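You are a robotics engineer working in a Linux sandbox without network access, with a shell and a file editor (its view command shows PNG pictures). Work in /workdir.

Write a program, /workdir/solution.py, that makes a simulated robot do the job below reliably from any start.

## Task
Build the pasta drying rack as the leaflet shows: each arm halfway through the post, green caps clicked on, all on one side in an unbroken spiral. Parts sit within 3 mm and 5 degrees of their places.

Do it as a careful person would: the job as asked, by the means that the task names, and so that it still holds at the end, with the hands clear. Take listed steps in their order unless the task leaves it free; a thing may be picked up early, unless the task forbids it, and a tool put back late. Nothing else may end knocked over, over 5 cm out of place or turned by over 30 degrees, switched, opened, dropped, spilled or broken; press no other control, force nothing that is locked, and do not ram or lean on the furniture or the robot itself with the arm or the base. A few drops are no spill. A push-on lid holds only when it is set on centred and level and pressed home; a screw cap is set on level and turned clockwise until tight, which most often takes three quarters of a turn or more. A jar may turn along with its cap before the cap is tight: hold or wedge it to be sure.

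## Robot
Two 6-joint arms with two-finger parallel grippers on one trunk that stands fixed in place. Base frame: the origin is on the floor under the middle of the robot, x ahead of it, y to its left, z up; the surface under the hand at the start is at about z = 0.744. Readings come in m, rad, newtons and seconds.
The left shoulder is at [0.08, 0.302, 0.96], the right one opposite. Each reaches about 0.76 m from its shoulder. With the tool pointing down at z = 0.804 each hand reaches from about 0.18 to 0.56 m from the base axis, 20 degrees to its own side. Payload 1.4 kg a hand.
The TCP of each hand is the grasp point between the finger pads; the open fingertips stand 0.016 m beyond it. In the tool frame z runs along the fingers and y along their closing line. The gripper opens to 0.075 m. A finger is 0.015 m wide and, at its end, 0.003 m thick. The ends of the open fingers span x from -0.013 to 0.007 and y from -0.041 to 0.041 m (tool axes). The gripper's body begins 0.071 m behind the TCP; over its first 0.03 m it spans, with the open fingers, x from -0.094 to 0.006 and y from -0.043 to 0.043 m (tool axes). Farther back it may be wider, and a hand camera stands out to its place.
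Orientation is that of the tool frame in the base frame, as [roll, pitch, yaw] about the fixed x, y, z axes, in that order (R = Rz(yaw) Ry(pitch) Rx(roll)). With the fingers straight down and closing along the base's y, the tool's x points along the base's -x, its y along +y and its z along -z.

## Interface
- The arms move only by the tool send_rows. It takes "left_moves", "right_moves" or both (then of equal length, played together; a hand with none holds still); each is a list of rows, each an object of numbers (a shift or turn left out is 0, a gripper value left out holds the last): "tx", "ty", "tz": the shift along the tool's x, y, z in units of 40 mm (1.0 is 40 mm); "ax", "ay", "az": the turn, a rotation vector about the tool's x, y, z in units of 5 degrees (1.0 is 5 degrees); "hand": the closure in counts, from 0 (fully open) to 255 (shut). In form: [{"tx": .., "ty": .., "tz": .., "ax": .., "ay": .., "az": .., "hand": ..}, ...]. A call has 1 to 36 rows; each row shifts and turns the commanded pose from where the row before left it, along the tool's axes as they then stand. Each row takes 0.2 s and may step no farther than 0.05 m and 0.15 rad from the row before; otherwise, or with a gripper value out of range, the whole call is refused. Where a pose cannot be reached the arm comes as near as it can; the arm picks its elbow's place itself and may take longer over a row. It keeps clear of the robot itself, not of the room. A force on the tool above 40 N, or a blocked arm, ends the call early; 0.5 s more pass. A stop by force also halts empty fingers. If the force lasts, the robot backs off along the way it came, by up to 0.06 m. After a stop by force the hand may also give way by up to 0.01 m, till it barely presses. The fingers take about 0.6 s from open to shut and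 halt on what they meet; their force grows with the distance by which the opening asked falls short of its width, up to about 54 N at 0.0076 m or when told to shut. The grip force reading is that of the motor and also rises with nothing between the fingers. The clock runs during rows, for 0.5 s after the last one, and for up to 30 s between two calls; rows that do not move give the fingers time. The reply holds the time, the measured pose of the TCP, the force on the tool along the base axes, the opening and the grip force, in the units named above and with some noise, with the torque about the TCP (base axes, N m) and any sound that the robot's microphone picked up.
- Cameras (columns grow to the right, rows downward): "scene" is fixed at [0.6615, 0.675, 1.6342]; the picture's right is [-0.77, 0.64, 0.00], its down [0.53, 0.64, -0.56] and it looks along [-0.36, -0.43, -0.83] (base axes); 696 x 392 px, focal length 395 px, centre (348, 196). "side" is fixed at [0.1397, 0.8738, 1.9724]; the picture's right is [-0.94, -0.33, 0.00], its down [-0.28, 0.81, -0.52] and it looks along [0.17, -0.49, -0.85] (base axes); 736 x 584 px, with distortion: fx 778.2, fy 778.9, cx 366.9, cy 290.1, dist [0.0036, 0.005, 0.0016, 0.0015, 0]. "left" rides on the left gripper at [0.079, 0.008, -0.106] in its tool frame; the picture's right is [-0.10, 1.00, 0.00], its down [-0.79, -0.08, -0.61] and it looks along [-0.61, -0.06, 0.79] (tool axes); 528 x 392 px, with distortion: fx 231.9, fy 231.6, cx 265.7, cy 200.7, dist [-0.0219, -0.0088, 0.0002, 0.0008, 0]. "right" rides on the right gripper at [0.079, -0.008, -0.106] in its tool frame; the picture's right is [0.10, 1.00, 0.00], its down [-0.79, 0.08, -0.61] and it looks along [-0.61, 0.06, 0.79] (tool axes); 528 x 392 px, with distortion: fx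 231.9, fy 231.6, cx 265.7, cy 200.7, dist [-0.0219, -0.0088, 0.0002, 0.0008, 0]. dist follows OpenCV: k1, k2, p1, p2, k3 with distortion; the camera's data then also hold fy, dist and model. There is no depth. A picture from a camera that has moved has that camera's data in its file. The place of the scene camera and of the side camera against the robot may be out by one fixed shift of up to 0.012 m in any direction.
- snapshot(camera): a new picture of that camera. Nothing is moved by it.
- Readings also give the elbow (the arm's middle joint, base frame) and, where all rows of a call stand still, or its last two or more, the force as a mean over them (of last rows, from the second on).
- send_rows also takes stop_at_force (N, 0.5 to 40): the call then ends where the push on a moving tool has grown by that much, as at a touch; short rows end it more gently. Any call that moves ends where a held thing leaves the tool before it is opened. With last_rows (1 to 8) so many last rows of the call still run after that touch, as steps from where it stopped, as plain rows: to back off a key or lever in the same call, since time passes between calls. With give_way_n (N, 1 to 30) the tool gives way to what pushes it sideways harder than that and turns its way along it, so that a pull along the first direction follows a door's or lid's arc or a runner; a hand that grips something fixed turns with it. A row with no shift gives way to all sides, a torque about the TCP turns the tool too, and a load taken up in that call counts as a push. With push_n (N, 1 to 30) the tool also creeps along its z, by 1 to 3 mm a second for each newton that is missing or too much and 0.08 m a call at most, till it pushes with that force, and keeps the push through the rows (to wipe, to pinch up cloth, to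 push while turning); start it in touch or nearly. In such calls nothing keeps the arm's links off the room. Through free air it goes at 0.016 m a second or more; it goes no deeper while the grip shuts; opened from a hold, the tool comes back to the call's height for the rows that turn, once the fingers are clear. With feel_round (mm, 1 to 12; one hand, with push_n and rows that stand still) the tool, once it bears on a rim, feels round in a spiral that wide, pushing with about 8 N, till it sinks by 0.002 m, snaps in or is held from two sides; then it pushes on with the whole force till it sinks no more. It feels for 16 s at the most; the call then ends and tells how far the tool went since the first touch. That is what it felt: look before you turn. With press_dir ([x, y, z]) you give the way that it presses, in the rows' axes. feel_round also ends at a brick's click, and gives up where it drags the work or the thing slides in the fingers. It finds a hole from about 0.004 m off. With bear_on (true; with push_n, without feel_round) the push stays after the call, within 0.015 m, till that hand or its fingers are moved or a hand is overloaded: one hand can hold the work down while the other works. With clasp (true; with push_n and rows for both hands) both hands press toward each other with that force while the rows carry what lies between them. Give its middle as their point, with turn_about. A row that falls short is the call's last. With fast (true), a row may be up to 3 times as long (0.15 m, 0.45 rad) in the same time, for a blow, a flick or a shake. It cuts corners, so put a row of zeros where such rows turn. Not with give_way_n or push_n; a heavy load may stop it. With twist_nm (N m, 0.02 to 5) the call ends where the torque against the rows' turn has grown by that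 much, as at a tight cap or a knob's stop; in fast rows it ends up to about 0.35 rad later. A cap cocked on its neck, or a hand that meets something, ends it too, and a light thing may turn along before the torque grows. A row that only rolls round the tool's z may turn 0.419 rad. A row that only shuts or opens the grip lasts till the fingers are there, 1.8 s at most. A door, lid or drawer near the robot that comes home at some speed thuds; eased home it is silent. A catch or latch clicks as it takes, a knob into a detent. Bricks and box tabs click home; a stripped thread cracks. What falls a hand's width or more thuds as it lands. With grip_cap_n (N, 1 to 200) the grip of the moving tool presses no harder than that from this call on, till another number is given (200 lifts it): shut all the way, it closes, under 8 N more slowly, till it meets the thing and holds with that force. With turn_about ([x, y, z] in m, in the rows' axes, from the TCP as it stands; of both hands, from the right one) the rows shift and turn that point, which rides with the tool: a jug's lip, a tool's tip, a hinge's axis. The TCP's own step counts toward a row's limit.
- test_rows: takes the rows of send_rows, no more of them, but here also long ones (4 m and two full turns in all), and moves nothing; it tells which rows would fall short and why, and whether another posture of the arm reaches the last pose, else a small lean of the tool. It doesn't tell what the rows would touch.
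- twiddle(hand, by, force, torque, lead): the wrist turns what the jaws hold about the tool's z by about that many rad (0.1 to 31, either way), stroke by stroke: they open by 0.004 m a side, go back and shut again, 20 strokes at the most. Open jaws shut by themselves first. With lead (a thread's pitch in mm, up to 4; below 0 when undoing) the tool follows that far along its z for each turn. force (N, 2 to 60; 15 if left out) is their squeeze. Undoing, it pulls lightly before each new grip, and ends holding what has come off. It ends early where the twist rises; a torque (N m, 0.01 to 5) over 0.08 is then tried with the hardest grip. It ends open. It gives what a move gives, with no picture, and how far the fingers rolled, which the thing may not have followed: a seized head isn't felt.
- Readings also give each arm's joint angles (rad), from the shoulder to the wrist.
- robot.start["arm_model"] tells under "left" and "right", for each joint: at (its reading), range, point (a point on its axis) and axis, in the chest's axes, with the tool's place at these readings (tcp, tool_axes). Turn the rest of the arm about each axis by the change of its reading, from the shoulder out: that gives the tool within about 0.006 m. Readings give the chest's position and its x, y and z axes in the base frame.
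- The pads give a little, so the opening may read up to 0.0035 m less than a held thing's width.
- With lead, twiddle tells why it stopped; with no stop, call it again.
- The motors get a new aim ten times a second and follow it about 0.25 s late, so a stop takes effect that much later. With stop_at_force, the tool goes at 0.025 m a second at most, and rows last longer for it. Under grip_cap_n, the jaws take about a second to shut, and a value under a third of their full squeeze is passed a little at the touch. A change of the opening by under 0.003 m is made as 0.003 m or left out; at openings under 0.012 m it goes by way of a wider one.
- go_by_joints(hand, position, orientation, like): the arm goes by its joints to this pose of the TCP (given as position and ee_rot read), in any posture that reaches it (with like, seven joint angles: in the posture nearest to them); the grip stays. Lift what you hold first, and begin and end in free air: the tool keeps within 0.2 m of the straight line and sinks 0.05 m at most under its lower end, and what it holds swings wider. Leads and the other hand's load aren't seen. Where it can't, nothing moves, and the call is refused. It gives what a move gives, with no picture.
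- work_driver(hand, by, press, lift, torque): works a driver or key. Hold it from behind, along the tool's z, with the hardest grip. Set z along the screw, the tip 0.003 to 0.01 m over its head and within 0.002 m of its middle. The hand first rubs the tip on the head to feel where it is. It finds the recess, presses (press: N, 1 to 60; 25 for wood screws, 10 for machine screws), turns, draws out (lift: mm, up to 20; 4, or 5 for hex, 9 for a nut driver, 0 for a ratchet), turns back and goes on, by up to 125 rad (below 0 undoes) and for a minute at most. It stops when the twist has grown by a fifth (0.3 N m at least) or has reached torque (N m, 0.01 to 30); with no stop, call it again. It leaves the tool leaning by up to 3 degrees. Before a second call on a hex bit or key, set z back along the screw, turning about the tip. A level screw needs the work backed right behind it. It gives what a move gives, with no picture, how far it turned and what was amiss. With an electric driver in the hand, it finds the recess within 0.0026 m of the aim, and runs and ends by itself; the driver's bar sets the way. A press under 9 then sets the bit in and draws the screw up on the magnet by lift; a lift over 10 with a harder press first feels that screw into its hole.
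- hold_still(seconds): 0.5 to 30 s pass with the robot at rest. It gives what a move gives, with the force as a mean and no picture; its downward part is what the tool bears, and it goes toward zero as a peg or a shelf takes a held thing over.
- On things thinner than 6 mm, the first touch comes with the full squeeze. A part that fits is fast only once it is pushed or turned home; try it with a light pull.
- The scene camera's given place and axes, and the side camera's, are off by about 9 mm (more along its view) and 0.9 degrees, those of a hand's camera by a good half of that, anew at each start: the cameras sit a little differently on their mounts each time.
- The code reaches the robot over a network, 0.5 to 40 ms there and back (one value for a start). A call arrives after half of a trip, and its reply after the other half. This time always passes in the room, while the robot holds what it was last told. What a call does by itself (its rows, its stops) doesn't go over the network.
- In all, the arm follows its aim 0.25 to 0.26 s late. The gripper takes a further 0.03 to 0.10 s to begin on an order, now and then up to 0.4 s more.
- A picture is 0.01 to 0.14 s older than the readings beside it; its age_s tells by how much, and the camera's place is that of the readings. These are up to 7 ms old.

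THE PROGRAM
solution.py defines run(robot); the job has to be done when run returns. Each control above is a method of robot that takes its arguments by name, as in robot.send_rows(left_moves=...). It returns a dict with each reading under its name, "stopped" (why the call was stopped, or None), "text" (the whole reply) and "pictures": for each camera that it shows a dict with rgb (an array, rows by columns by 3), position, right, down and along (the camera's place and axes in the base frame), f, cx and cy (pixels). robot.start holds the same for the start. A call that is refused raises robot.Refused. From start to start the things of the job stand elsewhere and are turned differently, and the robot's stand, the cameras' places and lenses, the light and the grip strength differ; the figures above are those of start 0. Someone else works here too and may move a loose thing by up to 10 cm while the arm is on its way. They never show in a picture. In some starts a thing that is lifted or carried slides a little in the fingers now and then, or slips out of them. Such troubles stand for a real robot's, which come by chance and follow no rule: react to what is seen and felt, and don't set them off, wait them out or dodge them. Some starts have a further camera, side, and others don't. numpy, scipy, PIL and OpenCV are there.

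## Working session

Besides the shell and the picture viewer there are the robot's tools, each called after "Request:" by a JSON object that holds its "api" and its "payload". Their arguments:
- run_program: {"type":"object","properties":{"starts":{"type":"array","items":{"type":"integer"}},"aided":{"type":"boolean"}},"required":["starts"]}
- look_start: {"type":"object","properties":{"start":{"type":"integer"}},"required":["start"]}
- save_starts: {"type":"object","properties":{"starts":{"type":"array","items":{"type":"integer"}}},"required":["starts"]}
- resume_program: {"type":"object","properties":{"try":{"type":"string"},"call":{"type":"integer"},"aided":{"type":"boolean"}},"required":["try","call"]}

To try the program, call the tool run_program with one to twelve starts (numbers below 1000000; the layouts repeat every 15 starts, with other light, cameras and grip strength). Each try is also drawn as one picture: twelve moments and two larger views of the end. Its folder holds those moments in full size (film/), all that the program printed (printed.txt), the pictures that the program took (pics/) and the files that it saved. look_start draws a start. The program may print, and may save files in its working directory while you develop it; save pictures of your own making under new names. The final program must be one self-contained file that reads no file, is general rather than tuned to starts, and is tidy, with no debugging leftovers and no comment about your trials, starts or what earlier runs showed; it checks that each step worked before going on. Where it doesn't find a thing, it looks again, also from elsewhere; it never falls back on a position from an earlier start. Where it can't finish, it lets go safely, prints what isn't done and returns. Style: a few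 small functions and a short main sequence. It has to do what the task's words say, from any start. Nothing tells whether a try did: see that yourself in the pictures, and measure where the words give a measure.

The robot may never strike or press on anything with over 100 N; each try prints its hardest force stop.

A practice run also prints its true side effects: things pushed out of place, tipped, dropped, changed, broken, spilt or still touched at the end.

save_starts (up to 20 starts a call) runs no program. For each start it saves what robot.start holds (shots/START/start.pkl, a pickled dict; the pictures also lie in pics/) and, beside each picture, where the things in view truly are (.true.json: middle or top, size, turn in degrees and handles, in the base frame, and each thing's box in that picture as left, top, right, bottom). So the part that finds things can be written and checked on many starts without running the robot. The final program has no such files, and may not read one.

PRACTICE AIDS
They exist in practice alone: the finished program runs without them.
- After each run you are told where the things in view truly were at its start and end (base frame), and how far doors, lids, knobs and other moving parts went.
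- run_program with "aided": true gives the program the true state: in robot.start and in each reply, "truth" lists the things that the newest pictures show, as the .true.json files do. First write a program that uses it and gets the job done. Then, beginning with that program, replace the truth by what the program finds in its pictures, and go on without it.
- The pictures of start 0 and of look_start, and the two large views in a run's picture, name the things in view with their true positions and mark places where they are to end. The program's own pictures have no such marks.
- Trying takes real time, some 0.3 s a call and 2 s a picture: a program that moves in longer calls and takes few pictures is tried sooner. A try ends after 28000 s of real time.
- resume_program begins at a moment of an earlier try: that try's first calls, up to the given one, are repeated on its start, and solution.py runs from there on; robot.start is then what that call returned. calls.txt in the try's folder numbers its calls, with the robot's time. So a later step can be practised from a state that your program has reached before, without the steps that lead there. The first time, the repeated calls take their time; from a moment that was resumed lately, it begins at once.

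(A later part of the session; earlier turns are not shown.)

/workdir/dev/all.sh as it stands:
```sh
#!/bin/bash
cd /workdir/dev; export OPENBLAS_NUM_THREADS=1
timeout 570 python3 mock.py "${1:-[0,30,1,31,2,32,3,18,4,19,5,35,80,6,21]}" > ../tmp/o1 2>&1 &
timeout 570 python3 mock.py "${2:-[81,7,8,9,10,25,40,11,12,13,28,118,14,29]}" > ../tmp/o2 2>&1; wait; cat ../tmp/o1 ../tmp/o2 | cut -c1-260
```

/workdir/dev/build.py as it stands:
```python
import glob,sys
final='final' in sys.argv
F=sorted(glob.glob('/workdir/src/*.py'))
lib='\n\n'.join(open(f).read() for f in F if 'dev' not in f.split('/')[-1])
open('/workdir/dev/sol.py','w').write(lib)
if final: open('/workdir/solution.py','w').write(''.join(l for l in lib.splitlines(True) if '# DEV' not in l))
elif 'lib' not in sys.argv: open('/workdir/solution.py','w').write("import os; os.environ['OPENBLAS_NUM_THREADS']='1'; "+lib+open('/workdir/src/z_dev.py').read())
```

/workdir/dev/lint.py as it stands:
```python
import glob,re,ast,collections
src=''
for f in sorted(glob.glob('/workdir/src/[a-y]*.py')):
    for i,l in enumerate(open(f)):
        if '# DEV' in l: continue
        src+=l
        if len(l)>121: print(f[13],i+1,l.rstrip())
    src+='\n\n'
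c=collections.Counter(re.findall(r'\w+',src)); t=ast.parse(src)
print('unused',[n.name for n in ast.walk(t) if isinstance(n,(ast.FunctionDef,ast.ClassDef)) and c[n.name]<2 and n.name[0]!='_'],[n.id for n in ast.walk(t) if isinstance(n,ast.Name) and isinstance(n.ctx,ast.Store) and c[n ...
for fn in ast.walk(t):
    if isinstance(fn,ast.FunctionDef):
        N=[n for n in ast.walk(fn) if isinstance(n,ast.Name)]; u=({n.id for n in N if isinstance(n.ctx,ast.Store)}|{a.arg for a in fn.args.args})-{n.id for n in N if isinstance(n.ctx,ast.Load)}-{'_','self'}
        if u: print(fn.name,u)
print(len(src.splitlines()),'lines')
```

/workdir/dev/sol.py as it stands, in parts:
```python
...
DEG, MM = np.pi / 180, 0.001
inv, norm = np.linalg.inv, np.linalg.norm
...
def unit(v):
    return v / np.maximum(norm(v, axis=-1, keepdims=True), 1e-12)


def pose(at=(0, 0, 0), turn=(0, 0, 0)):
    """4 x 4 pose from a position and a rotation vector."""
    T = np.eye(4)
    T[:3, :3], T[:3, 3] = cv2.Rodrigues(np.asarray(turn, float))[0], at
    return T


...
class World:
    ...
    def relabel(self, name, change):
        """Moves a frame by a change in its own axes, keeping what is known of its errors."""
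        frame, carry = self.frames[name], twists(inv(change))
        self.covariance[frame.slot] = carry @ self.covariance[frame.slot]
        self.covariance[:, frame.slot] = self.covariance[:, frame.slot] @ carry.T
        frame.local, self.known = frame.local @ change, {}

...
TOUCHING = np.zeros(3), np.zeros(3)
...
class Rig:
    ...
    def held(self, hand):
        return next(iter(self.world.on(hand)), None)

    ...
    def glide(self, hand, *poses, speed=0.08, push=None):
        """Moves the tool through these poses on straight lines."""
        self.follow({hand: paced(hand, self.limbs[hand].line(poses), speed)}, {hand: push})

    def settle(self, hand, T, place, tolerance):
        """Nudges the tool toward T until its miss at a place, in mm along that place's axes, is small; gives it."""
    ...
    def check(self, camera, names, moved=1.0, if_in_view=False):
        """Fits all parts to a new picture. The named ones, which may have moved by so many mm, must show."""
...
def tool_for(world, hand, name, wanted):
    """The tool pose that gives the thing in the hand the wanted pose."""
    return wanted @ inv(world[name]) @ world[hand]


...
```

```bash
cd /workdir && cat > dev/cfg_rim.py <<'E'
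import numpy as np
def setup(G,rig,spy,S):
    globals().update({k:v for k,v in G.items() if k[:2]!='__'})
    rng=np.random.default_rng(S); feel0=G['feel_in']; todo={S%3,3+(S//3)%3} if S!=64513 else {3}
    def feel(rig,hand,target,entry,tip,depth,force,views=()):
        k=next((k for k,a in rig.threaded.items() if a==target),None)
        if k not in todo: return feel0(rig,hand,target,entry,tip,depth,force,views)
        todo.remove(k); w=rig.world; name=rig.held(hand)
        tool=lambda d:tool_for(w,hand,name,w[target]@entry@pose(d*MM*Z)@inv(tip))
        rig.limbs[hand].refuge=tool(-25); rig.glide(hand,tool(-5)); rig.check(hand,[name,target],.5)
        side=rng.choice([-1,1]); d=unit(np.cross((inv(w[name])@w[hand])[:3,1],Z))*side*.005
        w.relabel(name,pose(d)); print('INJECT rim',k,side)
        rig.settle(hand,tool(-3),w[target]@entry,(.8,.8,2)); rig.glide(hand,tool(10),push=TOUCHING)
    G['feel_in']=feel
E
cp dev/cfg_rim.py dev/cfg.py; python3 dev/build.py; python3 dev/lint.py; bash dev/all.sh "[2]" "[13]"
```

```text
unused ['run'] []
2729 lines
2 OK t 873 n 412 cpu 55 [515  30  15 195] [(0, 106)] [-59, 40, -130, -93, 40] rake 0 over [] moved 3 low []
13 OK t 825 n 388 cpu 54 [455 180  12 200] [(0, 68)] [-21, 41, -130, -46, 40] rake 0 over [] moved 1 low []
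```

Request:
{"api": "run_program", "payload": {"starts": [64513,63012,1101,1105,1109,1112], "aided": true}}

```text
start 64513: the program ran to its end; ended at 1380 s after 1079 calls; force stops 0; side effects: none; picture: runs/043_start64513/film.png
truly, at the start (base frame, m): drying rack base middle [0.463, 0.225, 0.766], turned 54.0 degrees; drying rack post middle [0.452, 0.413, 0.781], turned -84.0 degrees; drying rack arm middle [0.48, 0.017, 0.768], turned -74.0 degrees; drying rack arm middle [0.492, -0.027, 0.768], turned -74.0 degrees; drying rack arm middle [0.504, -0.069, 0.768], turned -74.0 degrees; drying rack arm middle [0.517, -0.113, 0.768], turned -74.0 degrees; drying rack arm middle [0.529, -0.156, 0.768], turned -74.0 degrees; drying rack arm middle [0.542, -0.199, 0.768], turned -74.0 degrees; arm end cap middle [0.373, 0.513, 0.759], turned -99.0 degrees; arm end cap middle [0.574, 0.522, 0.759], turned -84.0 degrees; arm end cap middle [0.625, 0.472, 0.759], turned 14.0 degrees; arm end cap middle [0.424, 0.51, 0.759], turned -23.0 degrees; arm end cap middle [0.637, 0.278, 0.759], turned -92.0 degrees; arm end cap middle [0.282, 0.627, 0.759], turned -139.0 degrees; white burr ring middle [0.439, -0.455, 0.757], turned -86.0 degrees; grinder foot middle [0.424, -0.541, 0.759], turned -86.0 degrees
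truly, at the end (base frame, m): drying rack base middle [0.478, 0.195, 0.766], turned -40.0 degrees; drying rack post middle [0.478, 0.195, 0.905], turned 141.0 degrees; drying rack arm middle [0.47, 0.198, 0.906], turned -112.0 degrees; drying rack arm middle [0.473, 0.194, 0.93], turned -82.0 degrees; drying rack arm middle [0.47, 0.191, 0.954], turned -53.0 degrees; drying rack arm middle [0.476, 0.191, 0.978], turned -19.0 degrees; drying rack arm middle [0.478, 0.191, 1.002], turned 6.0 degrees; drying rack arm middle [0.481, 0.192, 1.026], turned 37.0 degrees; arm end cap middle [0.577, 0.27, 0.954], turned -53.0 degrees; arm end cap middle [0.594, 0.149, 0.906], turned -112.0 degrees; arm end cap middle [0.625, 0.472, 0.759], turned 14.0 degrees; arm end cap middle [0.465, 0.323, 1.002], turned 6.0 degrees; arm end cap middle [0.401, 0.299, 1.026], turned 37.0 degrees; arm end cap middle [0.605, 0.214, 0.93], turned 98.0 degrees; white burr ring middle [0.439, -0.455, 0.757], turned -86.0 degrees; post rest middle [0.461, 0.414, 0.765], turned -84.0 degrees
FAILED step 16 Setback(NoWay('no way to turn the rack'))

start 63012: the program ran to its end; ended at 1476 s after 1138 calls; force stops 0; side effects: rack cap2 is still touched; picture: runs/043_start63012/film.png
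truly, at the start (base frame, m): drying rack base middle [0.622, -0.093, 0.758], turned -112.0 degrees; drying rack post middle [0.567, 0.128, 0.773], turned -108.0 degrees; drying rack arm middle [0.581, -0.279, 0.76], turned -102.0 degrees; drying rack arm middle [0.572, -0.323, 0.76], turned -102.0 degrees; drying rack arm middle [0.563, -0.367, 0.76], turned -102.0 degrees; drying rack arm middle [0.554, -0.411, 0.76], turned -102.0 degrees; drying rack arm middle [0.545, -0.455, 0.76], turned -102.0 degrees; drying rack arm middle [0.535, -0.499, 0.76], turned -102.0 degrees; arm end cap middle [0.49, 0.267, 0.751], turned 59.0 degrees; arm end cap middle [0.715, 0.241, 0.751], turned -74.0 degrees; arm end cap middle [0.547, 0.253, 0.751], turned 156.0 degrees; arm end cap middle [0.411, -0.08, 0.751], turned 95.0 degrees; arm end cap middle [0.407, 0.238, 0.751], turned -174.0 degrees; arm end cap middle [0.446, -0.015, 0.751], turned 31.0 degrees; dowel rest middle [0.562, -0.39, 0.75], turned -102.0 degrees; brass grinder nut middle [0.545, -0.7, 0.748], turned -91.0 degrees
truly, at the end (base frame, m): drying rack base middle [0.484, -0.008, 0.758], turned 124.0 degrees; drying rack post middle [0.484, -0.008, 0.896], turned 124.0 degrees; drying rack arm middle [0.48, -0.004, 0.897], turned -133.0 degrees; drying rack arm middle [0.48, -0.007, 0.921], turned -101.0 degrees; drying rack arm middle [0.478, -0.01, 0.945], turned -70.0 degrees; drying rack arm middle [0.481, -0.011, 0.97], turned -40.0 degrees; drying rack arm middle [0.481, -0.021, 0.994], turned -13.0 degrees; drying rack arm middle [0.486, -0.014, 1.017], turned 17.0 degrees; arm end cap middle [0.603, 0.036, 0.945], turned -70.0 degrees; arm end cap middle [0.554, 0.316, 0.845], turned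 -36.0 degrees; arm end cap middle [0.611, -0.033, 0.921], turned 79.0 degrees; arm end cap middle [0.523, 0.295, 0.75], turned -83.0 degrees; arm end cap middle [0.446, 0.113, 1.017], turned -163.0 degrees; arm end cap middle [0.577, -0.095, 0.897], turned 47.0 degrees; post rest middle [0.581, 0.132, 0.756], turned -112.0 degrees; dowel rest middle [0.563, -0.389, 0.75], turned -102.0 degrees
FAILED step 15 Setback(Setback('cap 4 did not show where expected'))

start 1101: the program ran to its end; ended at 2067 s after 1753 calls; force stops 0; side effects: rack cap2 is still touched; rack arm5 is still touched; picture: runs/043_start1101/film.png
truly, at the start (base frame, m): drying rack base middle [0.465, 0.083, 0.748], turned -172.0 degrees; drying rack post middle [0.424, 0.243, 0.763], turned -84.0 degrees; drying rack arm middle [0.434, -0.168, 0.75], turned -71.0 degrees; drying rack arm middle [0.448, -0.211, 0.75], turned -71.0 degrees; drying rack arm middle [0.463, -0.252, 0.75], turned -71.0 degrees; drying rack arm middle [0.478, -0.296, 0.75], turned -71.0 degrees; drying rack arm middle [0.492, -0.337, 0.75], turned -71.0 degrees; drying rack arm middle [0.507, -0.38, 0.75], turned -71.0 degrees; arm end cap middle [0.599, 0.125, 0.741], turned -176.0 degrees; arm end cap middle [0.298, 0.436, 0.741], turned 150.0 degrees; arm end cap middle [0.599, 0.308, 0.741], turned -11.0 degrees; arm end cap middle [0.456, 0.313, 0.741], turned 57.0 degrees; arm end cap middle [0.308, -0.012, 0.741], turned -134.0 degrees; arm end cap middle [0.395, 0.432, 0.741], turned -15.0 degrees; post rest middle [0.433, 0.244, 0.747], turned -84.0 degrees; dowel rest middle [0.474, -0.273, 0.74], turned -71.0 degrees
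truly, at the end (base frame, m): drying rack base middle [0.488, 0.089, 0.748], turned 35.0 degrees; drying rack post middle [0.489, 0.084, 0.887], turned 124.0 degrees; drying rack arm middle [0.483, 0.089, 0.888], turned -129.0 degrees; drying rack arm middle [0.485, 0.085, 0.912], turned -101.0 degrees; drying rack arm middle [0.486, 0.082, 0.936], turned -71.0 degrees; drying rack arm middle [0.489, 0.084, 0.96], turned -40.0 degrees; drying rack arm middle [0.485, 0.066, 0.984], turned -13.0 degrees; drying rack arm middle [0.488, 0.083, 1.008], turned 18.0 degrees; arm end cap middle [0.583, 0.001, 0.885], turned 25.0 degrees; arm end cap middle [0.517, 0.209, 0.99], turned -69.0 degrees; arm end cap middle [0.611, 0.126, 0.937], turned -70.0 degrees; arm end cap middle [0.616, 0.06, 0.911], turned 80.0 degrees; arm end cap middle [0.443, 0.208, 1.012], turned 20.0 degrees; arm end cap middle [0.471, 0.373, 0.74], turned -79.0 degrees; post rest middle [0.434, 0.255, 0.747], turned -84.0 degrees; dowel rest middle [0.475, -0.272, 0.74], turned -71.0 degrees
FAILED step 15 Setback(Setback('the left arm cannot reach that far'))

start 1105: the program ran to its end; ended at 1996 s after 1519 calls; force stops 2, the hardest at 135 N; side effects: none; picture: runs/043_start1105/film.png
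truly, at the start (base frame, m): drying rack base middle [0.543, -0.024, 0.766], turned -91.0 degrees; drying rack post middle [0.518, 0.262, 0.781], turned -76.0 degrees; drying rack arm middle [0.436, -0.202, 0.768], turned -77.0 degrees; drying rack arm middle [0.446, -0.246, 0.768], turned -77.0 degrees; drying rack arm middle [0.456, -0.289, 0.768], turned -77.0 degrees; drying rack arm middle [0.466, -0.333, 0.768], turned -77.0 degrees; drying rack arm middle [0.476, -0.376, 0.768], turned -77.0 degrees; drying rack arm middle [0.486, -0.42, 0.768], turned -77.0 degrees; arm end cap middle [0.702, 0.27, 0.759], turned -155.0 degrees; arm end cap middle [0.532, 0.38, 0.759], turned -31.0 degrees; arm end cap middle [0.411, 0.11, 0.759], turned -152.0 degrees; arm end cap middle [0.352, 0.117, 0.759], turned 20.0 degrees; arm end cap middle [0.476, 0.142, 0.759], turned -21.0 degrees; arm end cap middle [0.554, 0.152, 0.759], turned -161.0 degrees; dowel rest middle [0.465, -0.31, 0.758], turned -77.0 degrees; post rest middle [0.528, 0.264, 0.765], turned -76.0 degrees
truly, at the end (base frame, m): drying rack base middle [0.516, 0.001, 0.766], turned 159.0 degrees; drying rack post middle [0.515, 0.001, 0.905], turned 160.0 degrees; drying rack arm middle [0.511, 0.001, 0.905], turned -95.0 degrees; drying rack arm middle [0.512, -0.001, 0.929], turned -67.0 degrees; drying rack arm middle [0.514, -0.001, 0.953], turned -37.0 degrees; drying rack arm middle [0.515, -0.003, 0.977], turned -6.0 degrees; drying rack arm middle [0.517, -0.003, 1.001], turned 26.0 degrees; drying rack arm middle [0.519, -0.001, 1.025], turned 56.0 degrees; arm end cap middle [0.644, -0.011, 0.905], turned -95.0 degrees; arm end cap middle [0.408, 0.072, 1.025], turned 57.0 degrees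; arm end cap middle [0.459, 0.117, 1.001], turned 26.0 degrees; arm end cap middle [0.635, 0.052, 0.929], turned -67.0 degrees; arm end cap middle [0.528, 0.13, 0.977], turned -6.0 degrees; arm end cap middle [0.593, 0.106, 0.953], turned 143.0 degrees; dowel rest middle [0.466, -0.308, 0.758], turned -78.0 degrees; brass grinder nut middle [0.448, -0.574, 0.757], turned -94.0 degrees
END

start 1109: the program ran to its end; ended at 2179 s after 1689 calls; force stops 0; side effects: rack arm1 is still touched; rack cap3 does not stay where it was left; rack arm1 does not stay where it was left; picture: runs/043_start1109/film.png
truly, at the start (base frame, m): drying rack base middle [0.509, 0.012, 0.755], turned -94.0 degrees; drying rack post middle [0.451, 0.206, 0.77], turned -76.0 degrees; drying rack arm middle [0.49, -0.25, 0.757], turned -113.0 degrees; drying rack arm middle [0.473, -0.291, 0.757], turned -113.0 degrees; drying rack arm middle [0.456, -0.332, 0.757], turned -113.0 degrees; drying rack arm middle [0.438, -0.374, 0.757], turned -113.0 degrees; drying rack arm middle [0.42, -0.415, 0.757], turned -113.0 degrees; drying rack arm middle [0.403, -0.456, 0.757], turned -113.0 degrees; arm end cap middle [0.33, -0.058, 0.748], turned 8.0 degrees; arm end cap middle [0.43, 0.315, 0.748], turned 139.0 degrees; arm end cap middle [0.352, 0.115, 0.748], turned -133.0 degrees; arm end cap middle [0.608, 0.353, 0.748], turned -179.0 degrees; arm end cap middle [0.404, 0.413, 0.748], turned 47.0 degrees; arm end cap middle [0.544, 0.29, 0.748], turned 110.0 degrees; dowel rest middle [0.45, -0.354, 0.747], turned -113.0 degrees; post rest middle [0.461, 0.207, 0.753], turned -76.0 degrees
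truly, at the end (base frame, m): drying rack base middle [0.549, 0.04, 0.755], turned 119.0 degrees; drying rack post middle [0.557, 0.038, 0.894], turned 119.0 degrees; drying rack arm middle [0.578, 0.014, 0.895], turned -138.0 degrees; drying rack arm middle [0.541, 0.042, 0.92], turned -105.0 degrees; drying rack arm middle [0.533, 0.031, 0.944], turned -76.0 degrees; drying rack arm middle [0.61, 0.08, 0.963], turned -51.0 degrees; drying rack arm middle [0.554, 0.005, 0.99], turned -15.0 degrees; drying rack arm middle [0.565, 0.033, 1.015], turned 13.0 degrees; arm end cap middle [0.533, 0.163, 1.019], turned 22.0 degrees; arm end cap middle [0.668, 0.005, 0.912], turned 74.0 degrees; arm end cap middle [0.664, -0.087, 0.894], turned -139.0 degrees; arm end cap middle [0.619, 0.183, 0.747], turned -152.0 degrees; arm end cap middle [0.663, 0.059, 0.942], turned -79.0 degrees; arm end cap middle [0.589, 0.135, 0.995], turned 170.0 degrees; post rest middle [0.456, 0.249, 0.753], turned -62.0 degrees; drying rack leaflet middle [0.784, 0.047, 0.869], turned -93.0 degrees
FAILED step 16 Setback(Setback('the left arm did not get where it was sent'))

start 1112: the program ran to its end; ended at 2104 s after 1716 calls; force stops 0; side effects: none; picture: runs/043_start1112/film.png
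truly, at the start (base frame, m): drying rack base middle [0.566, 0.045, 0.763], turned 1.0 degrees; drying rack post middle [0.525, 0.253, 0.778], turned -86.0 degrees; drying rack arm middle [0.602, -0.121, 0.765], turned -81.0 degrees; drying rack arm middle [0.609, -0.166, 0.765], turned -81.0 degrees; drying rack arm middle [0.616, -0.209, 0.765], turned -81.0 degrees; drying rack arm middle [0.624, -0.254, 0.765], turned -81.0 degrees; drying rack arm middle [0.631, -0.298, 0.765], turned -81.0 degrees; drying rack arm middle [0.638, -0.342, 0.765], turned -81.0 degrees; arm end cap middle [0.458, 0.428, 0.756], turned -79.0 degrees; arm end cap middle [0.626, 0.328, 0.756], turned -48.0 degrees; arm end cap middle [0.426, 0.088, 0.756], turned -4.0 degrees; arm end cap middle [0.562, 0.329, 0.756], turned -153.0 degrees; arm end cap middle [0.597, 0.189, 0.756], turned 119.0 degrees; arm end cap middle [0.447, 0.181, 0.756], turned 39.0 degrees; white burr ring middle [0.5, -0.636, 0.754], turned -86.0 degrees; brass grinder nut middle [0.573, -0.536, 0.754], turned -86.0 degrees
truly, at the end (base frame, m): drying rack base middle [0.505, 0.04, 0.763], turned -113.0 degrees; drying rack post middle [0.504, 0.04, 0.902], turned 158.0 degrees; drying rack arm middle [0.5, 0.041, 0.903], turned -96.0 degrees; drying rack arm middle [0.502, 0.039, 0.927], turned -68.0 degrees; drying rack arm middle [0.503, 0.038, 0.951], turned -39.0 degrees; drying rack arm middle [0.504, 0.036, 0.975], turned -7.0 degrees; drying rack arm middle [0.506, 0.036, 0.999], turned 25.0 degrees; drying rack arm middle [0.507, 0.038, 1.023], turned 56.0 degrees; arm end cap middle [0.521, 0.168, 0.975], turned -7.0 degrees; arm end cap middle [0.626, 0.088, 0.927], turned -68.0 degrees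; arm end cap middle [0.633, 0.027, 0.903], turned -96.0 degrees; arm end cap middle [0.587, 0.142, 0.951], turned 141.0 degrees; arm end cap middle [0.397, 0.113, 1.023], turned -124.0 degrees; arm end cap middle [0.45, 0.156, 0.999], turned 25.0 degrees; post rest middle [0.535, 0.254, 0.762], turned -86.0 degrees
END
```

```bash
cd /workdir && for s in 64513 63012 1101 1105 1109 1112; do echo "== $s"; grep -n "INJECT\|SETBACK\|STOP" runs/043_start$s/out.txt | cut -c1-190 | sed "s/'//g"; done
```

```text
== 64513
1119:SETBACK NoWay(no way to turn the rack) [mount_cap, facing, turn_rack, plan_stroke]
1137:SETBACK NoWay(no way to turn the rack) [mount_cap, facing, turn_rack, plan_stroke]
1159:SETBACK NoWay(no way to turn the rack) [mount_cap, facing, turn_rack, plan_stroke]
1188:SETBACK NoWay(no way to turn the rack) [mount_cap, facing, turn_rack, plan_stroke]
1218:SETBACK NoWay(no way to turn the rack) [mount_cap, facing, turn_rack, plan_stroke]
1256:SETBACK NoWay(no way to turn the rack) [mount_cap, facing, turn_rack, plan_stroke]
1285:SETBACK NoWay(no way to turn the rack) [mount_cap, facing, turn_rack, plan_stroke]
1306:SETBACK NoWay(no way to turn the rack) [mount_cap, facing, turn_rack, plan_stroke]
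== 63012
728:INJECT rim 0 -1
749:SETBACK Setback(cap 2 did not click on) [mount_cap, press_cap]
777:SETBACK Setback(cap 2 did not show where expected) [recover, gather_caps, set_cap_down, put_down, bring, check]
1230:SETBACK Setback(cap 4 has moved) [mount_cap, pick, take_hold]
1298:INJECT rim 4 1
1319:SETBACK Setback(cap 4 did not click on) [mount_cap, press_cap]
1355:SETBACK Setback(cap 4 did not show where expected) [recover, gather_caps, set_cap_down, put_down, bring, check]
1362:SETBACK Setback(cap 4 did not show where expected) [recover, put_back, put_down, bring, check]
1368:SETBACK Setback(cap 4 did not show where expected) [recover, put_back, put_down, bring, check]
1374:SETBACK Setback(cap 4 did not show where expected) [recover, put_back, put_down, bring, check]
1380:SETBACK Setback(cap 4 did not show where expected) [recover, put_back, put_down, bring, check]
1386:SETBACK Setback(cap 4 did not show where expected) [recover, put_back, put_down, bring, check]
== 1101
699:INJECT rim 0 -1
720:SETBACK Setback(cap 3 did not click on) [mount_cap, press_cap]
952:SETBACK Setback(cap 3 and arm 0 did not go together) [mount_cap, press_cap, feel, feel_in]
1138:SETBACK Setback(cap 3 and arm 0 did not go together) [mount_cap, press_cap, feel, feel_in]
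1653:INJECT rim 4 1
1670:SETBACK Setback(cap 1 did not click on) [mount_cap, press_cap]
1990:SETBACK Setback(cap 1 and arm 4 did not go together) [mount_cap, press_cap, feel, feel_in]
2142:SETBACK Setback(the left arm cannot reach that far) [mount_cap, press_cap, feel, feel_in, settle, glide, line, nearest]
2144:SETBACK Setback(the left arm cannot reach that far) [recover, free_hands, glide, line, nearest]
2146:SETBACK Setback(the left arm cannot reach that far) [recover, free_hands, glide, line, nearest]
2148:SETBACK Setback(the left arm cannot reach that far) [recover, free_hands, glide, line, nearest]
2150:SETBACK Setback(the left arm cannot reach that far) [recover, free_hands, glide, line, nearest]
2152:SETBACK Setback(the left arm cannot reach that far) [recover, free_hands, glide, line, nearest]
== 1105
577:INJECT rim 1 1
1073:INJECT rim 5 1
1087:    #895 t1146 send l n3 [ 446.9   79.4 1030.4] F [1.1, 1.4, 0.1] w 0.0189 !! [stops so far: 1, the hardest at 70 N, stopped in row 3 (left hand): the force on the tool passed its li
1088:SETBACK Setback(an arm was stopped on its way) [mount_cap, press_cap, squeeze, follow, drive, send]
1163:SETBACK Setback(the left fingers did not get hold of cap 1) [mount_cap, pick, take_hold]
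1306:    #1031 t1341 send l n3 [ 470.3  160.  1038.7] F [0.5, 1.2, -0.2] w 0.0189 !! [stops so far: 2, the hardest at 135 N, stopped in row 3 (left hand): the force on the tool passed its
1307:SETBACK Setback(an arm was stopped on its way) [mount_cap, press_cap, squeeze, follow, drive, send]
1381:SETBACK NoWay(no way to hold arm 5) [mount_cap, press_cap, hold_end, best_of]
== 1109
488:INJECT rim 2 1
505:SETBACK Setback(cap 1 did not click on) [mount_cap, press_cap]
804:SETBACK Setback(cap 1 and arm 2 did not go together) [mount_cap, press_cap, feel, feel_in]
1055:SETBACK Setback(cap 1 and arm 2 did not go together) [mount_cap, press_cap, feel, feel_in]
1868:INJECT rim 3 -1
1888:    #1519 t1864 send l n3 [ 491.7   35.9 1004.8] F [-0.4, 0.6, -0.7] w 0.0 !! [heard: thud, stopped in row 3 (left hand): the held thing left the tool; the commanded pose is now the 
1889:SETBACK Setback(cap 1 slipped out of the left hand) [mount_cap, press_cap, squeeze, follow, drive, send]
2166:SETBACK Setback(the left arm did not get where it was sent) [recover, look_again, examine_cap, close_views, look_from, travel, follow]
2203:SETBACK Setback(the left arm did not get where it was sent) [recover, look_again, examine_cap, close_views, look_from, travel, follow]
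2293:SETBACK Setback(the left arm did not get where it was sent) [recover, look_again, examine_cap, close_views, look_from, travel, follow]
2330:SETBACK Setback(cap 0 has moved) [mount_cap, mount_arm, facing, turn_rack, hold_end, take_hold]
2399:SETBACK Setback(the left arm did not get where it was sent) [recover, look_again, examine_cap, close_views, look_from, travel, follow]
2403:    #1666 t2144 send l n19 [451.  334.4 990.2] F [0.3, 0.6, 0.2] w 0.0429 !! [stopped in row 11 (left hand): the held thing left the tool; the commanded pose is now the measured one] 
2404:SETBACK Setback(an arm was stopped on its way) [recover, look_again, survey, park, travel, follow, drive, send]
2426:SETBACK Setback(the left arm did not get where it was sent) [recover, look_again, examine_cap, close_views, look_from, travel, follow]
== 1112
464:INJECT rim 2 -1
483:SETBACK Setback(cap 0 did not click on) [mount_cap, press_cap]
731:SETBACK Setback(cap 0 and arm 2 did not go together) [mount_cap, press_cap, feel, feel_in]
989:SETBACK Setback(cap 0 and arm 2 did not go together) [mount_cap, press_cap, feel, feel_in]
1768:INJECT rim 4 1
1785:SETBACK Setback(cap 5 did not click on) [mount_cap, press_cap]
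```

```bash
cd /workdir && for s in 64513 63012 1101 1105 1109 1112; do echo "== $s"; awk '/INJECT/{p=1} /SETBACK|STEP/{p=0} p' runs/043_start$s/out.txt | grep "INJECT\|squeeze\|snap" | cut -c1-150; done
```

```text
== 64513
== 63012
INJECT rim 0 -1
  squeeze 6 [  2.6  -3.1 137.6] [-1.4, 8.2, 0.1] [-0.3, -7.9, -0.6]
  squeeze 12 [  3.   -3.9 135. ] [1.8, 13.0, -0.7] [-9.6, -12.3, -2.8]
  squeeze 18 [  3.3  -5.  132.2] [5.5, 21.8, -1.1] [-0.1, -19.4, 2.0]
  squeeze 24 [  5.2  -6.1 129. ] [1.2, 22.9, -0.1] [-2.2, -22.8, 0.8]
  squeeze 30 [53.7 -1.  30.8] [-5.5, 11.3, -0.8] [-1.1, -16.3, -1.9]
INJECT rim 4 1
  squeeze 6 [  4.6  -1.4 137.2] [-4.8, 4.0, -1.4] [-6.3, -6.9, -4.3]
  squeeze 12 [  6.   -1.6 134.4] [4.0, 11.6, -0.2] [-8.3, -12.2, -4.2]
  squeeze 18 [  8.1  -2.1 131.8] [6.2, 15.9, -0.5] [-2.5, -17.4, -1.2]
  squeeze 24 [ 10.7  -3.5 128.7] [-1.3, 16.8, -0.5] [-6.2, -21.9, -2.0]
  squeeze 30 [40.  -6.2 61.5] [8.6, 17.4, -0.9] [-5.0, -19.4, -3.6]
== 1101
INJECT rim 0 -1
  squeeze 6 [  3.4  -1.2 137.9] [4.5, 11.4, -0.7] [2.0, -6.4, 2.5]
  squeeze 12 [  4.7   1.  134.6] [3.3, 13.8, 1.5] [0.9, -12.8, 1.3]
  squeeze 18 [  5.5   2.8 131.6] [-5.1, 9.5, 0.9] [-1.8, -17.0, 1.2]
  squeeze 24 [  6.4   5.9 127.9] [-2.8, 18.5, 1.4] [1.2, -23.9, 1.7]
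  squeeze 30 [ 10.2   7.5 121.7] [0.8, 20.4, 0.4] [-2.2, -27.3, -0.5]
  squeeze 36 [32.9 69.1 23.6] [1.7, 20.7, -2.4] [1.0, -21.9, -0.4]
INJECT rim 4 1
  squeeze 6 [  0.8  -1.1 137.9] [2.0, 6.7, -0.9] [-8.4, -10.7, -4.6]
  squeeze 12 [  3.1   0.2 134.5] [0.8, 7.6, -1.0] [-3.0, -12.0, -1.9]
  squeeze 18 [  5.1  -0.  131.4] [6.9, 18.2, -1.2] [-3.2, -16.6, 0.3]
  squeeze 24 [  6.6   1.2 125.3] [2.0, 15.8, -0.1] [-11.7, -25.2, -4.8]
  squeeze 30 [52.2 20.8 14.5] [-5.0, 5.8, -1.7] [-5.7, -16.9, -3.5]
== 1105
INJECT rim 1 1
  squeeze 6 [  4.   -3.2 127.8] [2.2, 4.6, -0.6] [0.1, -4.5, 2.6]
  squeeze 12 [  6.2  -4.2 123.9] [4.6, 11.2, -0.9] [-6.0, -11.6, -0.5]
    #485 t621 send l n3 [530.2 117.9 944.8] F [-5.1, 11.5, 1.1] w 0.0189 !! ['heard: snap']
  squeeze 18 [  8.2  -4.7 119.4] [-5.1, 11.5, 1.1] [-4.1, -17.3, 1.3]
INJECT rim 5 1
  squeeze 6 [  0.8   0.9 135.9] [-4.2, 8.4, -0.4] [3.6, -7.5, 0.1]
  squeeze 12 [  2.4   0.1 133.5] [-6.7, 12.6, -3.8] [9.5, -13.4, 1.3]
  squeeze 18 [  4.1  -0.7 130.4] [-7.2, 18.0, 0.7] [2.0, -16.0, -2.2]
  squeeze 24 [  5.8  -2.4 127.3] [-8.6, 21.8, -0.3] [8.0, -21.2, -1.7]
== 1109
INJECT rim 2 1
  squeeze 6 [  1.4   1.6 137.1] [-7.5, 11.7, 1.3] [11.0, -5.9, 1.4]
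  squeeze 12 [  1.8   3.  134.5] [-7.3, 15.8, -0.5] [14.5, -10.5, 3.0]
  squeeze 18 [  3.4   3.1 131.7] [-10.7, 20.5, 2.4] [8.4, -15.3, -0.3]
  squeeze 24 [  4.8   4.2 128. ] [-11.4, 25.9, 1.9] [7.5, -21.1, -1.8]
  squeeze 30 [35.  42.6 21.3] [-11.8, 10.7, 3.7] [10.4, -12.6, 1.3]
INJECT rim 3 -1
  squeeze 6 [  2.4  -1.  138.1] [-1.4, 9.0, -1.0] [1.3, -6.7, 1.4]
  squeeze 12 [  4.5  -1.9 133.5] [7.8, 11.8, 5.1] [7.2, -9.9, 3.4]
  squeeze 18 [  4.4  -1.4 129.4] [9.0, 17.3, 3.0] [-2.5, -16.9, -1.3]
  squeeze 24 [  5.6  -2.2 124.8] [10.8, 22.8, 5.0] [0.0, -21.6, 1.4]
== 1112
INJECT rim 2 -1
  squeeze 6 [ -0.8  -2.2 136.9] [-4.9, 11.3, -0.8] [5.5, -6.9, 0.9]
  squeeze 12 [  0.7  -1.2 133.8] [-8.0, 14.8, 4.5] [5.5, -10.7, 0.6]
  squeeze 18 [  2.6  -0.6 131. ] [-7.1, 21.1, 0.4] [8.8, -16.3, 0.5]
  squeeze 24 [  8.    0.4 126.4] [-9.1, 22.6, 0.7] [9.9, -21.1, 0.1]
  squeeze 30 [52.8 13.9 28.8] [-6.8, 15.9, -1.0] [4.9, -15.6, -2.9]
INJECT rim 4 1
  squeeze 6 [ -0.2  -3.3 137.3] [8.0, 10.8, 0.8] [-5.5, -7.5, 0.0]
  squeeze 12 [  2.2  -3.2 134. ] [-2.1, 11.6, 0.3] [-6.3, -14.2, -1.3]
  squeeze 18 [  5.5  -2.6 130.2] [6.9, 20.3, 1.8] [5.5, -15.6, 6.0]
  squeeze 24 [36.   7.  15.5] [-2.3, 5.9, -0.4] [-5.3, -12.5, -3.2]
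```

```bash
cd /workdir && grep -n "^turn\|best turn\|swing\|^STEP 1[0-9]\|^spot\|^slide\|best hold arm\|best put on" runs/043_start64513/out.txt | cut -c1-80 | tr '\n' ';' | cut -c1-3000; echo; sed -n 1275,1307p runs/043_start1105/out.txt | grep -v "^    #" | cut -c1-200; echo; sed -n 2060,2142p runs/043_start1101/out.txt | grep "dab\|best" | cut -c1-200;  sed -n 2130,2142p runs/043_start1101/out.txt | cut -c1-200; ls runs/043_start64513/ck*step1[3-6]*
```

```text
74:spot [465. 185.] 12 192;152:slide [ -1.6 -40.    0. ];156:slide [ -0.6 -16.    0. ];160:slide [ 0.5 -5.1  0. ];309:turn -20;310:  best turn the rack (1000, 1);311:  best turn the rack (1000, 0);332:  swing -23.4 -23.5 [-3.  -0.2  0.2];334:  swing 3.0 3.0 [-0.2  0.7 -0.1];366:turn -2;431:  best put on cap 0 (16, -1);433:  best hold arm 2 (11, 1);484:  best put on cap 2 (16, -1);486:  best hold arm 1 (11, 0);533:STEP 10 mount_cap [0] call 446 t 566 real 802;534:turn 36;535:  best turn the rack (1000, 0);536:  best turn the rack (1000, 3);559:  swing 39.5 38.8 [-0.1  1.1  0.4];561:  swing -3.0 -3.7 [ 2.7 -1.8 -0.1];581:turn 1;597:  best put on cap 3 (16, -2);599:  best hold arm 0 (11, 0);648:STEP 11 mount_arm [3] call 542 t 696 real 997;650:turn -129;651:  best turn the rack (154, 0);652:  best turn the rack (769, 3);653:  best turn the rack (692, 4);654:  best turn the rack (538, 3);673:  swing -72.3 -71.8 [ 0.3 -1.  -0.1];675:  swing 3.0 2.9 [0.4 1.3 0.1];687:turn -61;688:  best turn the rack (571, 5);689:  best turn the rack (1000, 0);690:  best turn the rack (1000, 0);715:  swing -37.7 -37.4 [-0.3  0.3  0.4];717:  swing 3.0 3.5 [ 0.1  0.7 -0.3];742:turn -28;743:  best turn the rack (1000, 5);744:  best turn the rack (1000, 0);767:  swing -30.6 -30.4 [ 2.2 -1.   0.4];769:  swing 3.0 3.0 [-1.4 -2.  -0.2];780:turn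 -1;835:STEP 12 mount_arm [4] call 702 t 926 real 1361;883:STEP 13 mount_arm [5] call 751 t 986 real 1460;942:STEP 14 mount_cap [5] call 807 t 1051 real 1560;956:  best put on cap 1 (16, -1);958:  best hold arm 5 (11, 1);1003:STEP 15 mount_cap [4] call 861 t 1120 real 1678;1017:  best put on cap 4 (16, -1);1019:  best hold arm 4 (11, 0);1067:STEP 16 mount_cap [3] call 916 t 1193 real 1820;1068:turn 38;1069:  best turn the rack (1000, 0);1070:  best turn the rack (500, 1);1093:  swing 22.1 21.6 [3.4 0.9 1.4];1095:  swing -3.0 -3.7 [ 0.8 -1.6 -1.1];1118:turn 20;1136:turn 20;1158:turn 20;1187:turn 20;1217:turn 20;1255:turn 20;1284:turn 20;1305:turn 20;

   see#1008 right b:100 p:71 c0:64 c1:62 c2:74 a0:74 a1:86 a2:87 a3:82 a4:93 a5:49 | b[-2,2,-1]y115t0 p[-2,3,-1]y115t0 c1[-3,3,1]
   settle right [-0.9 -1.2 -2.2]
   settle right [ 0.1 -1.2  0.4]
   settle right [ 0.1 -0.5  1. ]
   see#1014 left  b:100 p:96 c0:100 c1:100 c2:71 a0:88 a1:96 a2:98 a3:95 a4:95 a5:95 | b[-2,3,-1]y115t0 p[-2,4,0]y115t0 c1[-2,4,0] a5[-7,13,4]
   see#1015 right b:99 p:84 c0:70 c2:71 c4:83 a0:86 a1:91 a2:87 a3:90 a4:92 a5:62 | b[-2,3,-1]y115t0 p[-2,3,0]y115t0 a5[-8,11,3]
   see#1019 left  b:99 p:100 c0:100 c1:100 c2:88 a0:85 a1:100 a2:97 a3:94 a4:93 a5:94 | b[-2,2,-1]y115t0 p[-3,2,-1]y115t0 c1[-3,2,0] a5[-6,10,2]
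   settle left [-3.9 -1.5 -3.9]
   settle left [ 0.4 -0.  -0.5]
   see#1024 left  b:97 p:100 c0:100 c1:100 c2:100 a0:86 a1:97 a2:99 a3:94 a4:91 a5:97 | b[-2,1,-1]y115t0 p[-2,1,-1]y115t0 c1[-3,2,0] a5[-5,12,0]
   dab [ 0.  -0.6 -3.6] [-0.6  1.1  3.7] [-0.7  1.   8.1] [-1.5  0.8 11.  -0.3 -0.1 -0.4]
  squeeze 6 [  2.   -0.9 128.2] [-0.7, 5.9, 0.0] [2.0, -5.3, -0.3]
  squeeze 12 [  4.5  -1.4 124.5] [-0.6, 11.1, -0.3] [-4.6, -11.1, -6.4]
  squeeze 18 [  7.4  -0.5 121.4] [-8.5, 12.0, 0.8] [5.1, -16.1, 0.8]
  squeeze 24 [ 10.6  -1.6 117.9] [-3.6, 19.6, -0.2] [5.0, -19.6, -0.8]
  squeeze 30 [ 14.5  -1.3 114.6] [-3.3, 25.5, 1.6] [-1.7, -26.4, -4.1]
SETBACK Setback('an arm was stopped on its way') ['mount_cap', 'press_cap', 'squeeze', 'follow', 'drive', 'send']

   dab [-0.3  0.6 -3.1] [ 1.4 -0.2 -1.9] [ 0.3  1.4 -0.3] [ 3.5  1.4 -0.8 -1.3  1.2  0.8]
   dab [-0.7 -0.  -2.7] [ 1.5 -0.4  0.3] [-0.2  0.3  2.1] [ 0.2 -0.2  0.7 -1.   0.8  0.4]
   dab [-0.   0.5 -3.2] [ 2.3  0.3 -1.1] [1.4 1.1 0.4] [ 2.7  0.9 -0.8 -1.9  2.4  0.6]
   dab [ 1.1  0.7 -2.9] [-1.   2.2 -2.7] [-1.6  2.6 -1.3] [ 0.1  1.7 -3.3 -2.2  1.4  1. ]
   dab [ 1.7  1.  -3.4] [ 0.9  1.5 -2.8] [-3.8  4.1 -1.6] [ 4.1  0.9 -4.5 -5.   2.3  1.4]
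   settle left [3.8 0.5 0.1]
    #1744 t2058 send l n2 [510.8 230.7 995.8] F [5.2, 5.3, 0.2] w 0.0189
   settle left [3.  0.9 0.6]
    #1745 t2059 send l n1 [510.9 230.4 995.2] F [-2.6, -0.1, -0.5] w 0.0189
    #1746 t2060 send l n2 [510.6 229.  995. ] F [4.2, 4.7, 0.6] w 0.0189
    #1747 t2062 send l n7 [510.3 224.1 995.3] F [-1.8, 2.0, 1.2] w 0.0189
   see#1749 left  b:100 p:96 c1:85 c5:100 a0:100 a1:97 a2:93 a3:96 a4:92 a5:100 | b[0,0,2]y35t0 p[-1,1,3]y124t2 c1[2,1,2] a4[-2,-4,2]
   dab [ 1.7  1.  -3.4] [ 0.9  1.5 -2.8] [-3.8  4.1 -1.6] [ 4.1  0.9 -4.5 -5.   2.3  1.4]
    #1750 t2065 send l n2 [511.4 224.9 997. ] F [0.8, 3.0, -3.5] w 0.0189
    #1751 t2066 send l n1 [511.5 224.7 996.1] F [-2.8, 1.0, 0.1] w 0.0189
   see#1753 left  b:100 p:95 c1:86 c5:100 a0:100 a1:93 a2:62 a3:89 a4:94 a5:100 | b[0,0,2]y35t0 p[-1,2,3]y124t2 c1[1,2,1] a4[-2,-3,2]
   settle left [ 3.1  1.5 -1.8]
SETBACK Setback('the left arm cannot reach that far') ['mount_cap', 'press_cap', 'feel', 'feel_in', 'settle', 'glide', 'line', 'nearest']
runs/043_start64513/ck_751_step13.pkl
runs/043_start64513/ck_807_step14.pkl
runs/043_start64513/ck_861_step15.pkl
runs/043_start64513/ck_916_step16.pkl
```

```bash
cd /workdir && cat dev/last.py; python3 dev/last.py "[('043_start1105',1024,6)]" 3 1.1
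```

```text
"""last.py "[(run,call,count),..]" cols scale: the last pictures before a call"""
import sys,glob,cv2,numpy as np,os
cols=int(sys.argv[2]); sc=float(sys.argv[3]); ims=[]
for run,b,c in eval(sys.argv[1]):
    num=lambda f:int(os.path.basename(f).split('_')[0])
    for f in [f for f in sorted(glob.glob(f'/workdir/runs/{run}/pics/*.png'),key=num) if num(f)<=b][-c:]:
        im=cv2.resize(cv2.imread(f),(int(528*sc),int(392*sc)),interpolation=cv2.INTER_AREA); cv2.putText(im,run[9:]+' '+os.path.basename(f)[:-4],(3,14),0,.5,(0,255,255),1); ims.append(im)
    while len(ims)%cols: ims.append(ims[0]*0)
cv2.imwrite('/workdir/tmp/a.png',np.vstack([np.hstack(ims[i:i+cols]) for i in range(0,len(ims),cols)]))
```

View /workdir/tmp/a.png

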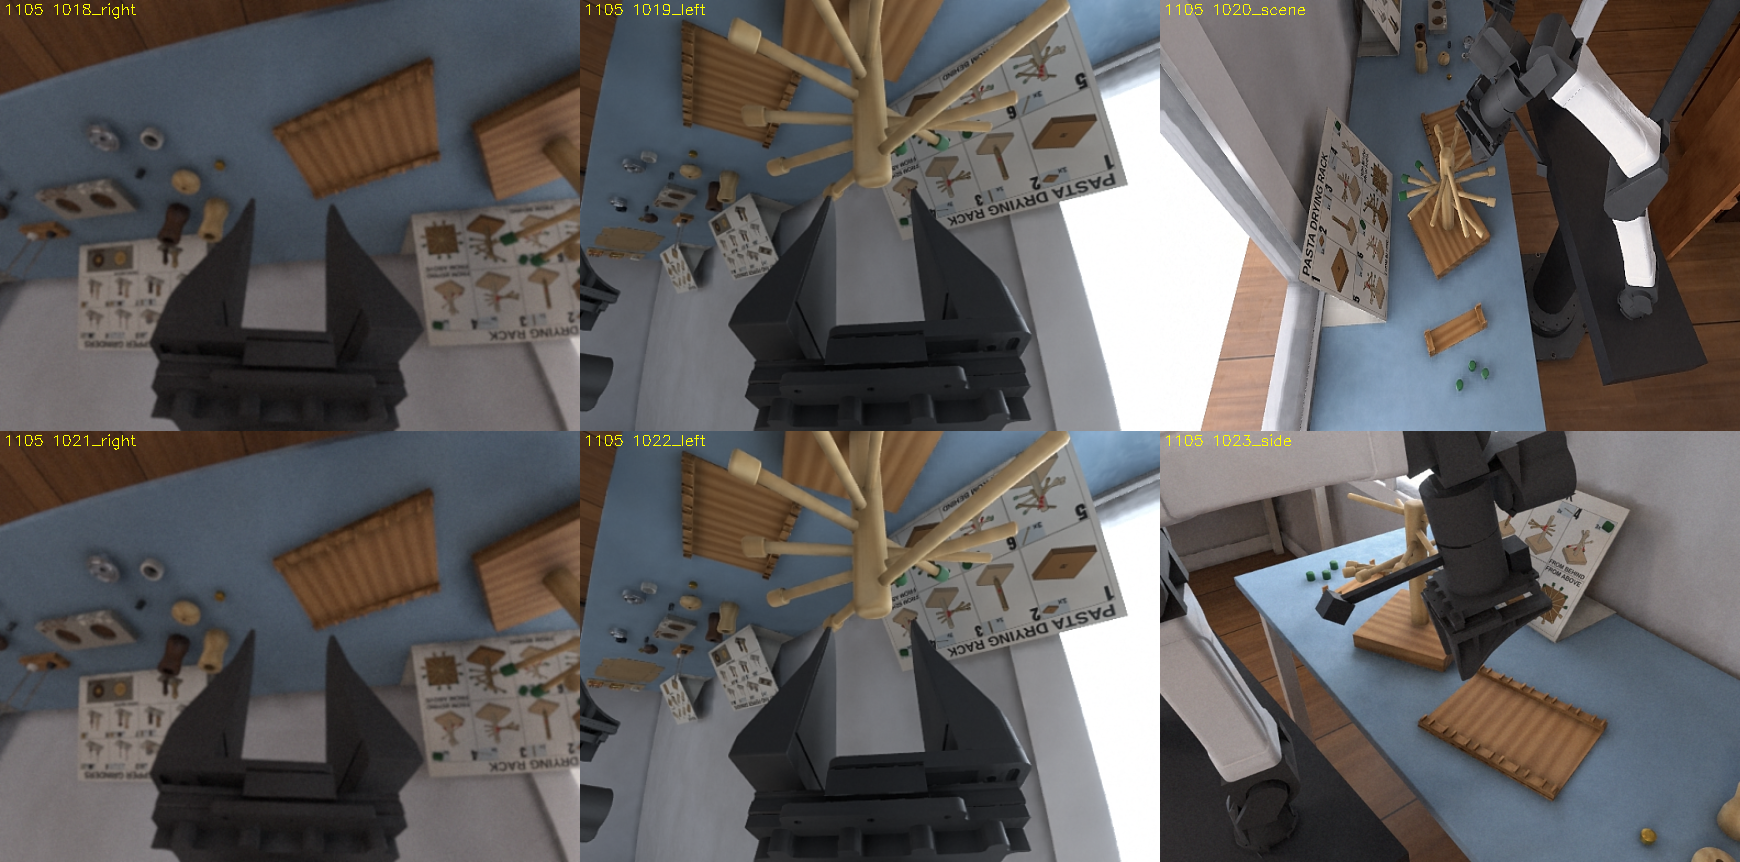

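```bash
cd /workdir && cat dev/view.py; cat dev/callof.py
```

```text
"""python3 view.py RUN "[call numbers]" cols scale [fit|raw|pre] [crop]: overlays of the program's pictures -> tmp/a.png"""
from cal import *
import cal,harness,glob
def shots(run):
    d=glob.glob(f'/workdir/runs/{run}')[0]; f=open(d+'/shots.pkl','rb'); out={}
    while True:
        try: e=pickle.load(f); out[e['n']]=e
        except Exception: break
    return pickle.load(open(d+'/start.pkl','rb')),out
class Dummy:
    def __init__(s,st): s.start=st
def rig_at(st,e):
    rig=Rig(Dummy(st)); harness.wload(rig.world,e['world']); return rig,Picture(e['cam'],e['pic'],rig.casts[e['cam']])
if __name__=='__main__':
    ims=[]; mode=sys.argv[5] if len(sys.argv)>5 else 'fit'; sc=float(sys.argv[4]); crop=eval(sys.argv[6]) if len(sys.argv)>6 else None
    for run,idx in zip(sys.argv[1].split(','),sys.argv[2].split(';')):
      st,S=shots(run)
      for n in eval(idx):
        rig,p=rig_at(st,S[n]); w=rig.world
        if mode=='pre': dots(p,Outline(w,p,w.parts()).pixels,(0,255,255))
        if mode=='fit': fit(w,p,[k for k in w.parts()],0.0)
        im=canvas(p)
        if crop: im=im[crop[1]*3:crop[3]*3,crop[0]*3:crop[2]*3]
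        im=cv2.resize(im,None,fx=sc/3,fy=sc/3,interpolation=cv2.INTER_AREA); cv2.putText(im,f'{run[-8:]} #{n} {S[n]["cam"]}',(3,14),0,.5,(0,255,255),1); ims.append(im)
    sheet(ims,int(sys.argv[3]))
def hit(w,p,name,px,z):
    T=inv(w[name])@w[p.camera]; xy=cv2.undistortPoints(np.array([[px]],float),np.array([[p.focal[0],0,p.centre[0]],[0,p.focal[1],p.centre[1]],[0,0,1]]),np.array(p.distortion,float))[0,0]
    d=T[:3,:3]@np.r_[xy,1]; return (T[:3,3]+d*(z*MM-T[2,3])/d[2])/MM
import sys,glob,os
run=sys.argv[1]; L=[l.split() for l in open(f'/workdir/runs/{run}/calls.txt')]
snaps=[l for l in L if l[3]=='snapshot']; P=sorted((int(os.path.basename(f).split('_')[0]),os.path.basename(f)) for f in glob.glob(f'/workdir/runs/{run}/pics/*.png') if not os.path.basename(f).startswith('000'))
print(run,len(snaps),len(P),[(p[1],s[0],s[1]) for p,s in zip(P,snaps) if int(sys.argv[2])<=p[0]<=int(sys.argv[3])])
```

```bash
cd /workdir/dev && python3 view.py 043_start1105 "[1014,1015,1019,1024]" 4 1.9 fit "(140,0,400,260)"; sed -n 1088,1275p ../runs/043_start1105/out.txt | grep "slid\|stance\|threaded\|SETBACK\|best" | cut -c1-170
```

```text
   left  b:100 p:96 c0:100 c1:100 c2:75 a0:84 a1:98 a2:97 a3:92 a4:94 a5:95
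   right b:99 p:85 c0:71 c2:72 c4:83 a0:88 a1:89 a2:87 a3:90 a4:91 a5:65
   left  b:99 p:100 c0:100 c1:100 c2:88 a0:87 a1:100 a2:96 a3:93 a4:94 a5:94
   left  b:97 p:99 c0:100 c1:100 c2:100 a0:86 a1:97 a2:96 a3:92 a4:92 a5:89
SETBACK Setback('an arm was stopped on its way') ['mount_cap', 'press_cap', 'squeeze', 'follow', 'drive', 'send']
   threaded arm 3 0.39
   threaded arm 3 0.83
   threaded arm 4 0.42
   threaded arm 4 0.83
   threaded arm 5 0.14
   threaded arm 5 0.09
  best put down cap 5 (7, 2)
  best take a cap (15, 1)
SETBACK Setback('the left fingers did not get hold of cap 1') ['mount_cap', 'pick', 'take_hold']
   slid arm 5 0.7591240875912408 43.665400945362805
   threaded arm 3 0.4
   threaded arm 3 0.86
   threaded arm 4 0.44
   threaded arm 4 0.91
   threaded arm 5 -0.05
   threaded arm 5 0.24
   stance cap 1 0 [79 53 31  0  0 -4 -3 48 51 51 57 40  5  1 -7  2 -3 30 36 38]
   stance cap 1 0 [152 102  34  -5  43  42  39  90  42  54  58  39  24  39  44  60  47  73  38  35]
   stance cap 1 0 [232 146  40  -8  36  29  38  98  50  69  55  31  17  30  49  68  73  71  64  51]
   stance cap 5 0 [ 73  53   3 -14   0   0  -6  -5  41  50  56  22  -3  -4   3  11   9  38  45  50]
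   stance cap 5 0 [148 108  -1 -25  33  37  30  30  70  50  68  21   1  37  52  58  54  50  42  54]
   stance cap 5 0 [216 145  -7 -34  27  29  29  37  77  55  65  14  -7  42  59  71  73  82  55  61]
  best take a cap (15, 0)
  best put on cap 1 (16, -2)
  best hold arm 5 (10, 1)
```

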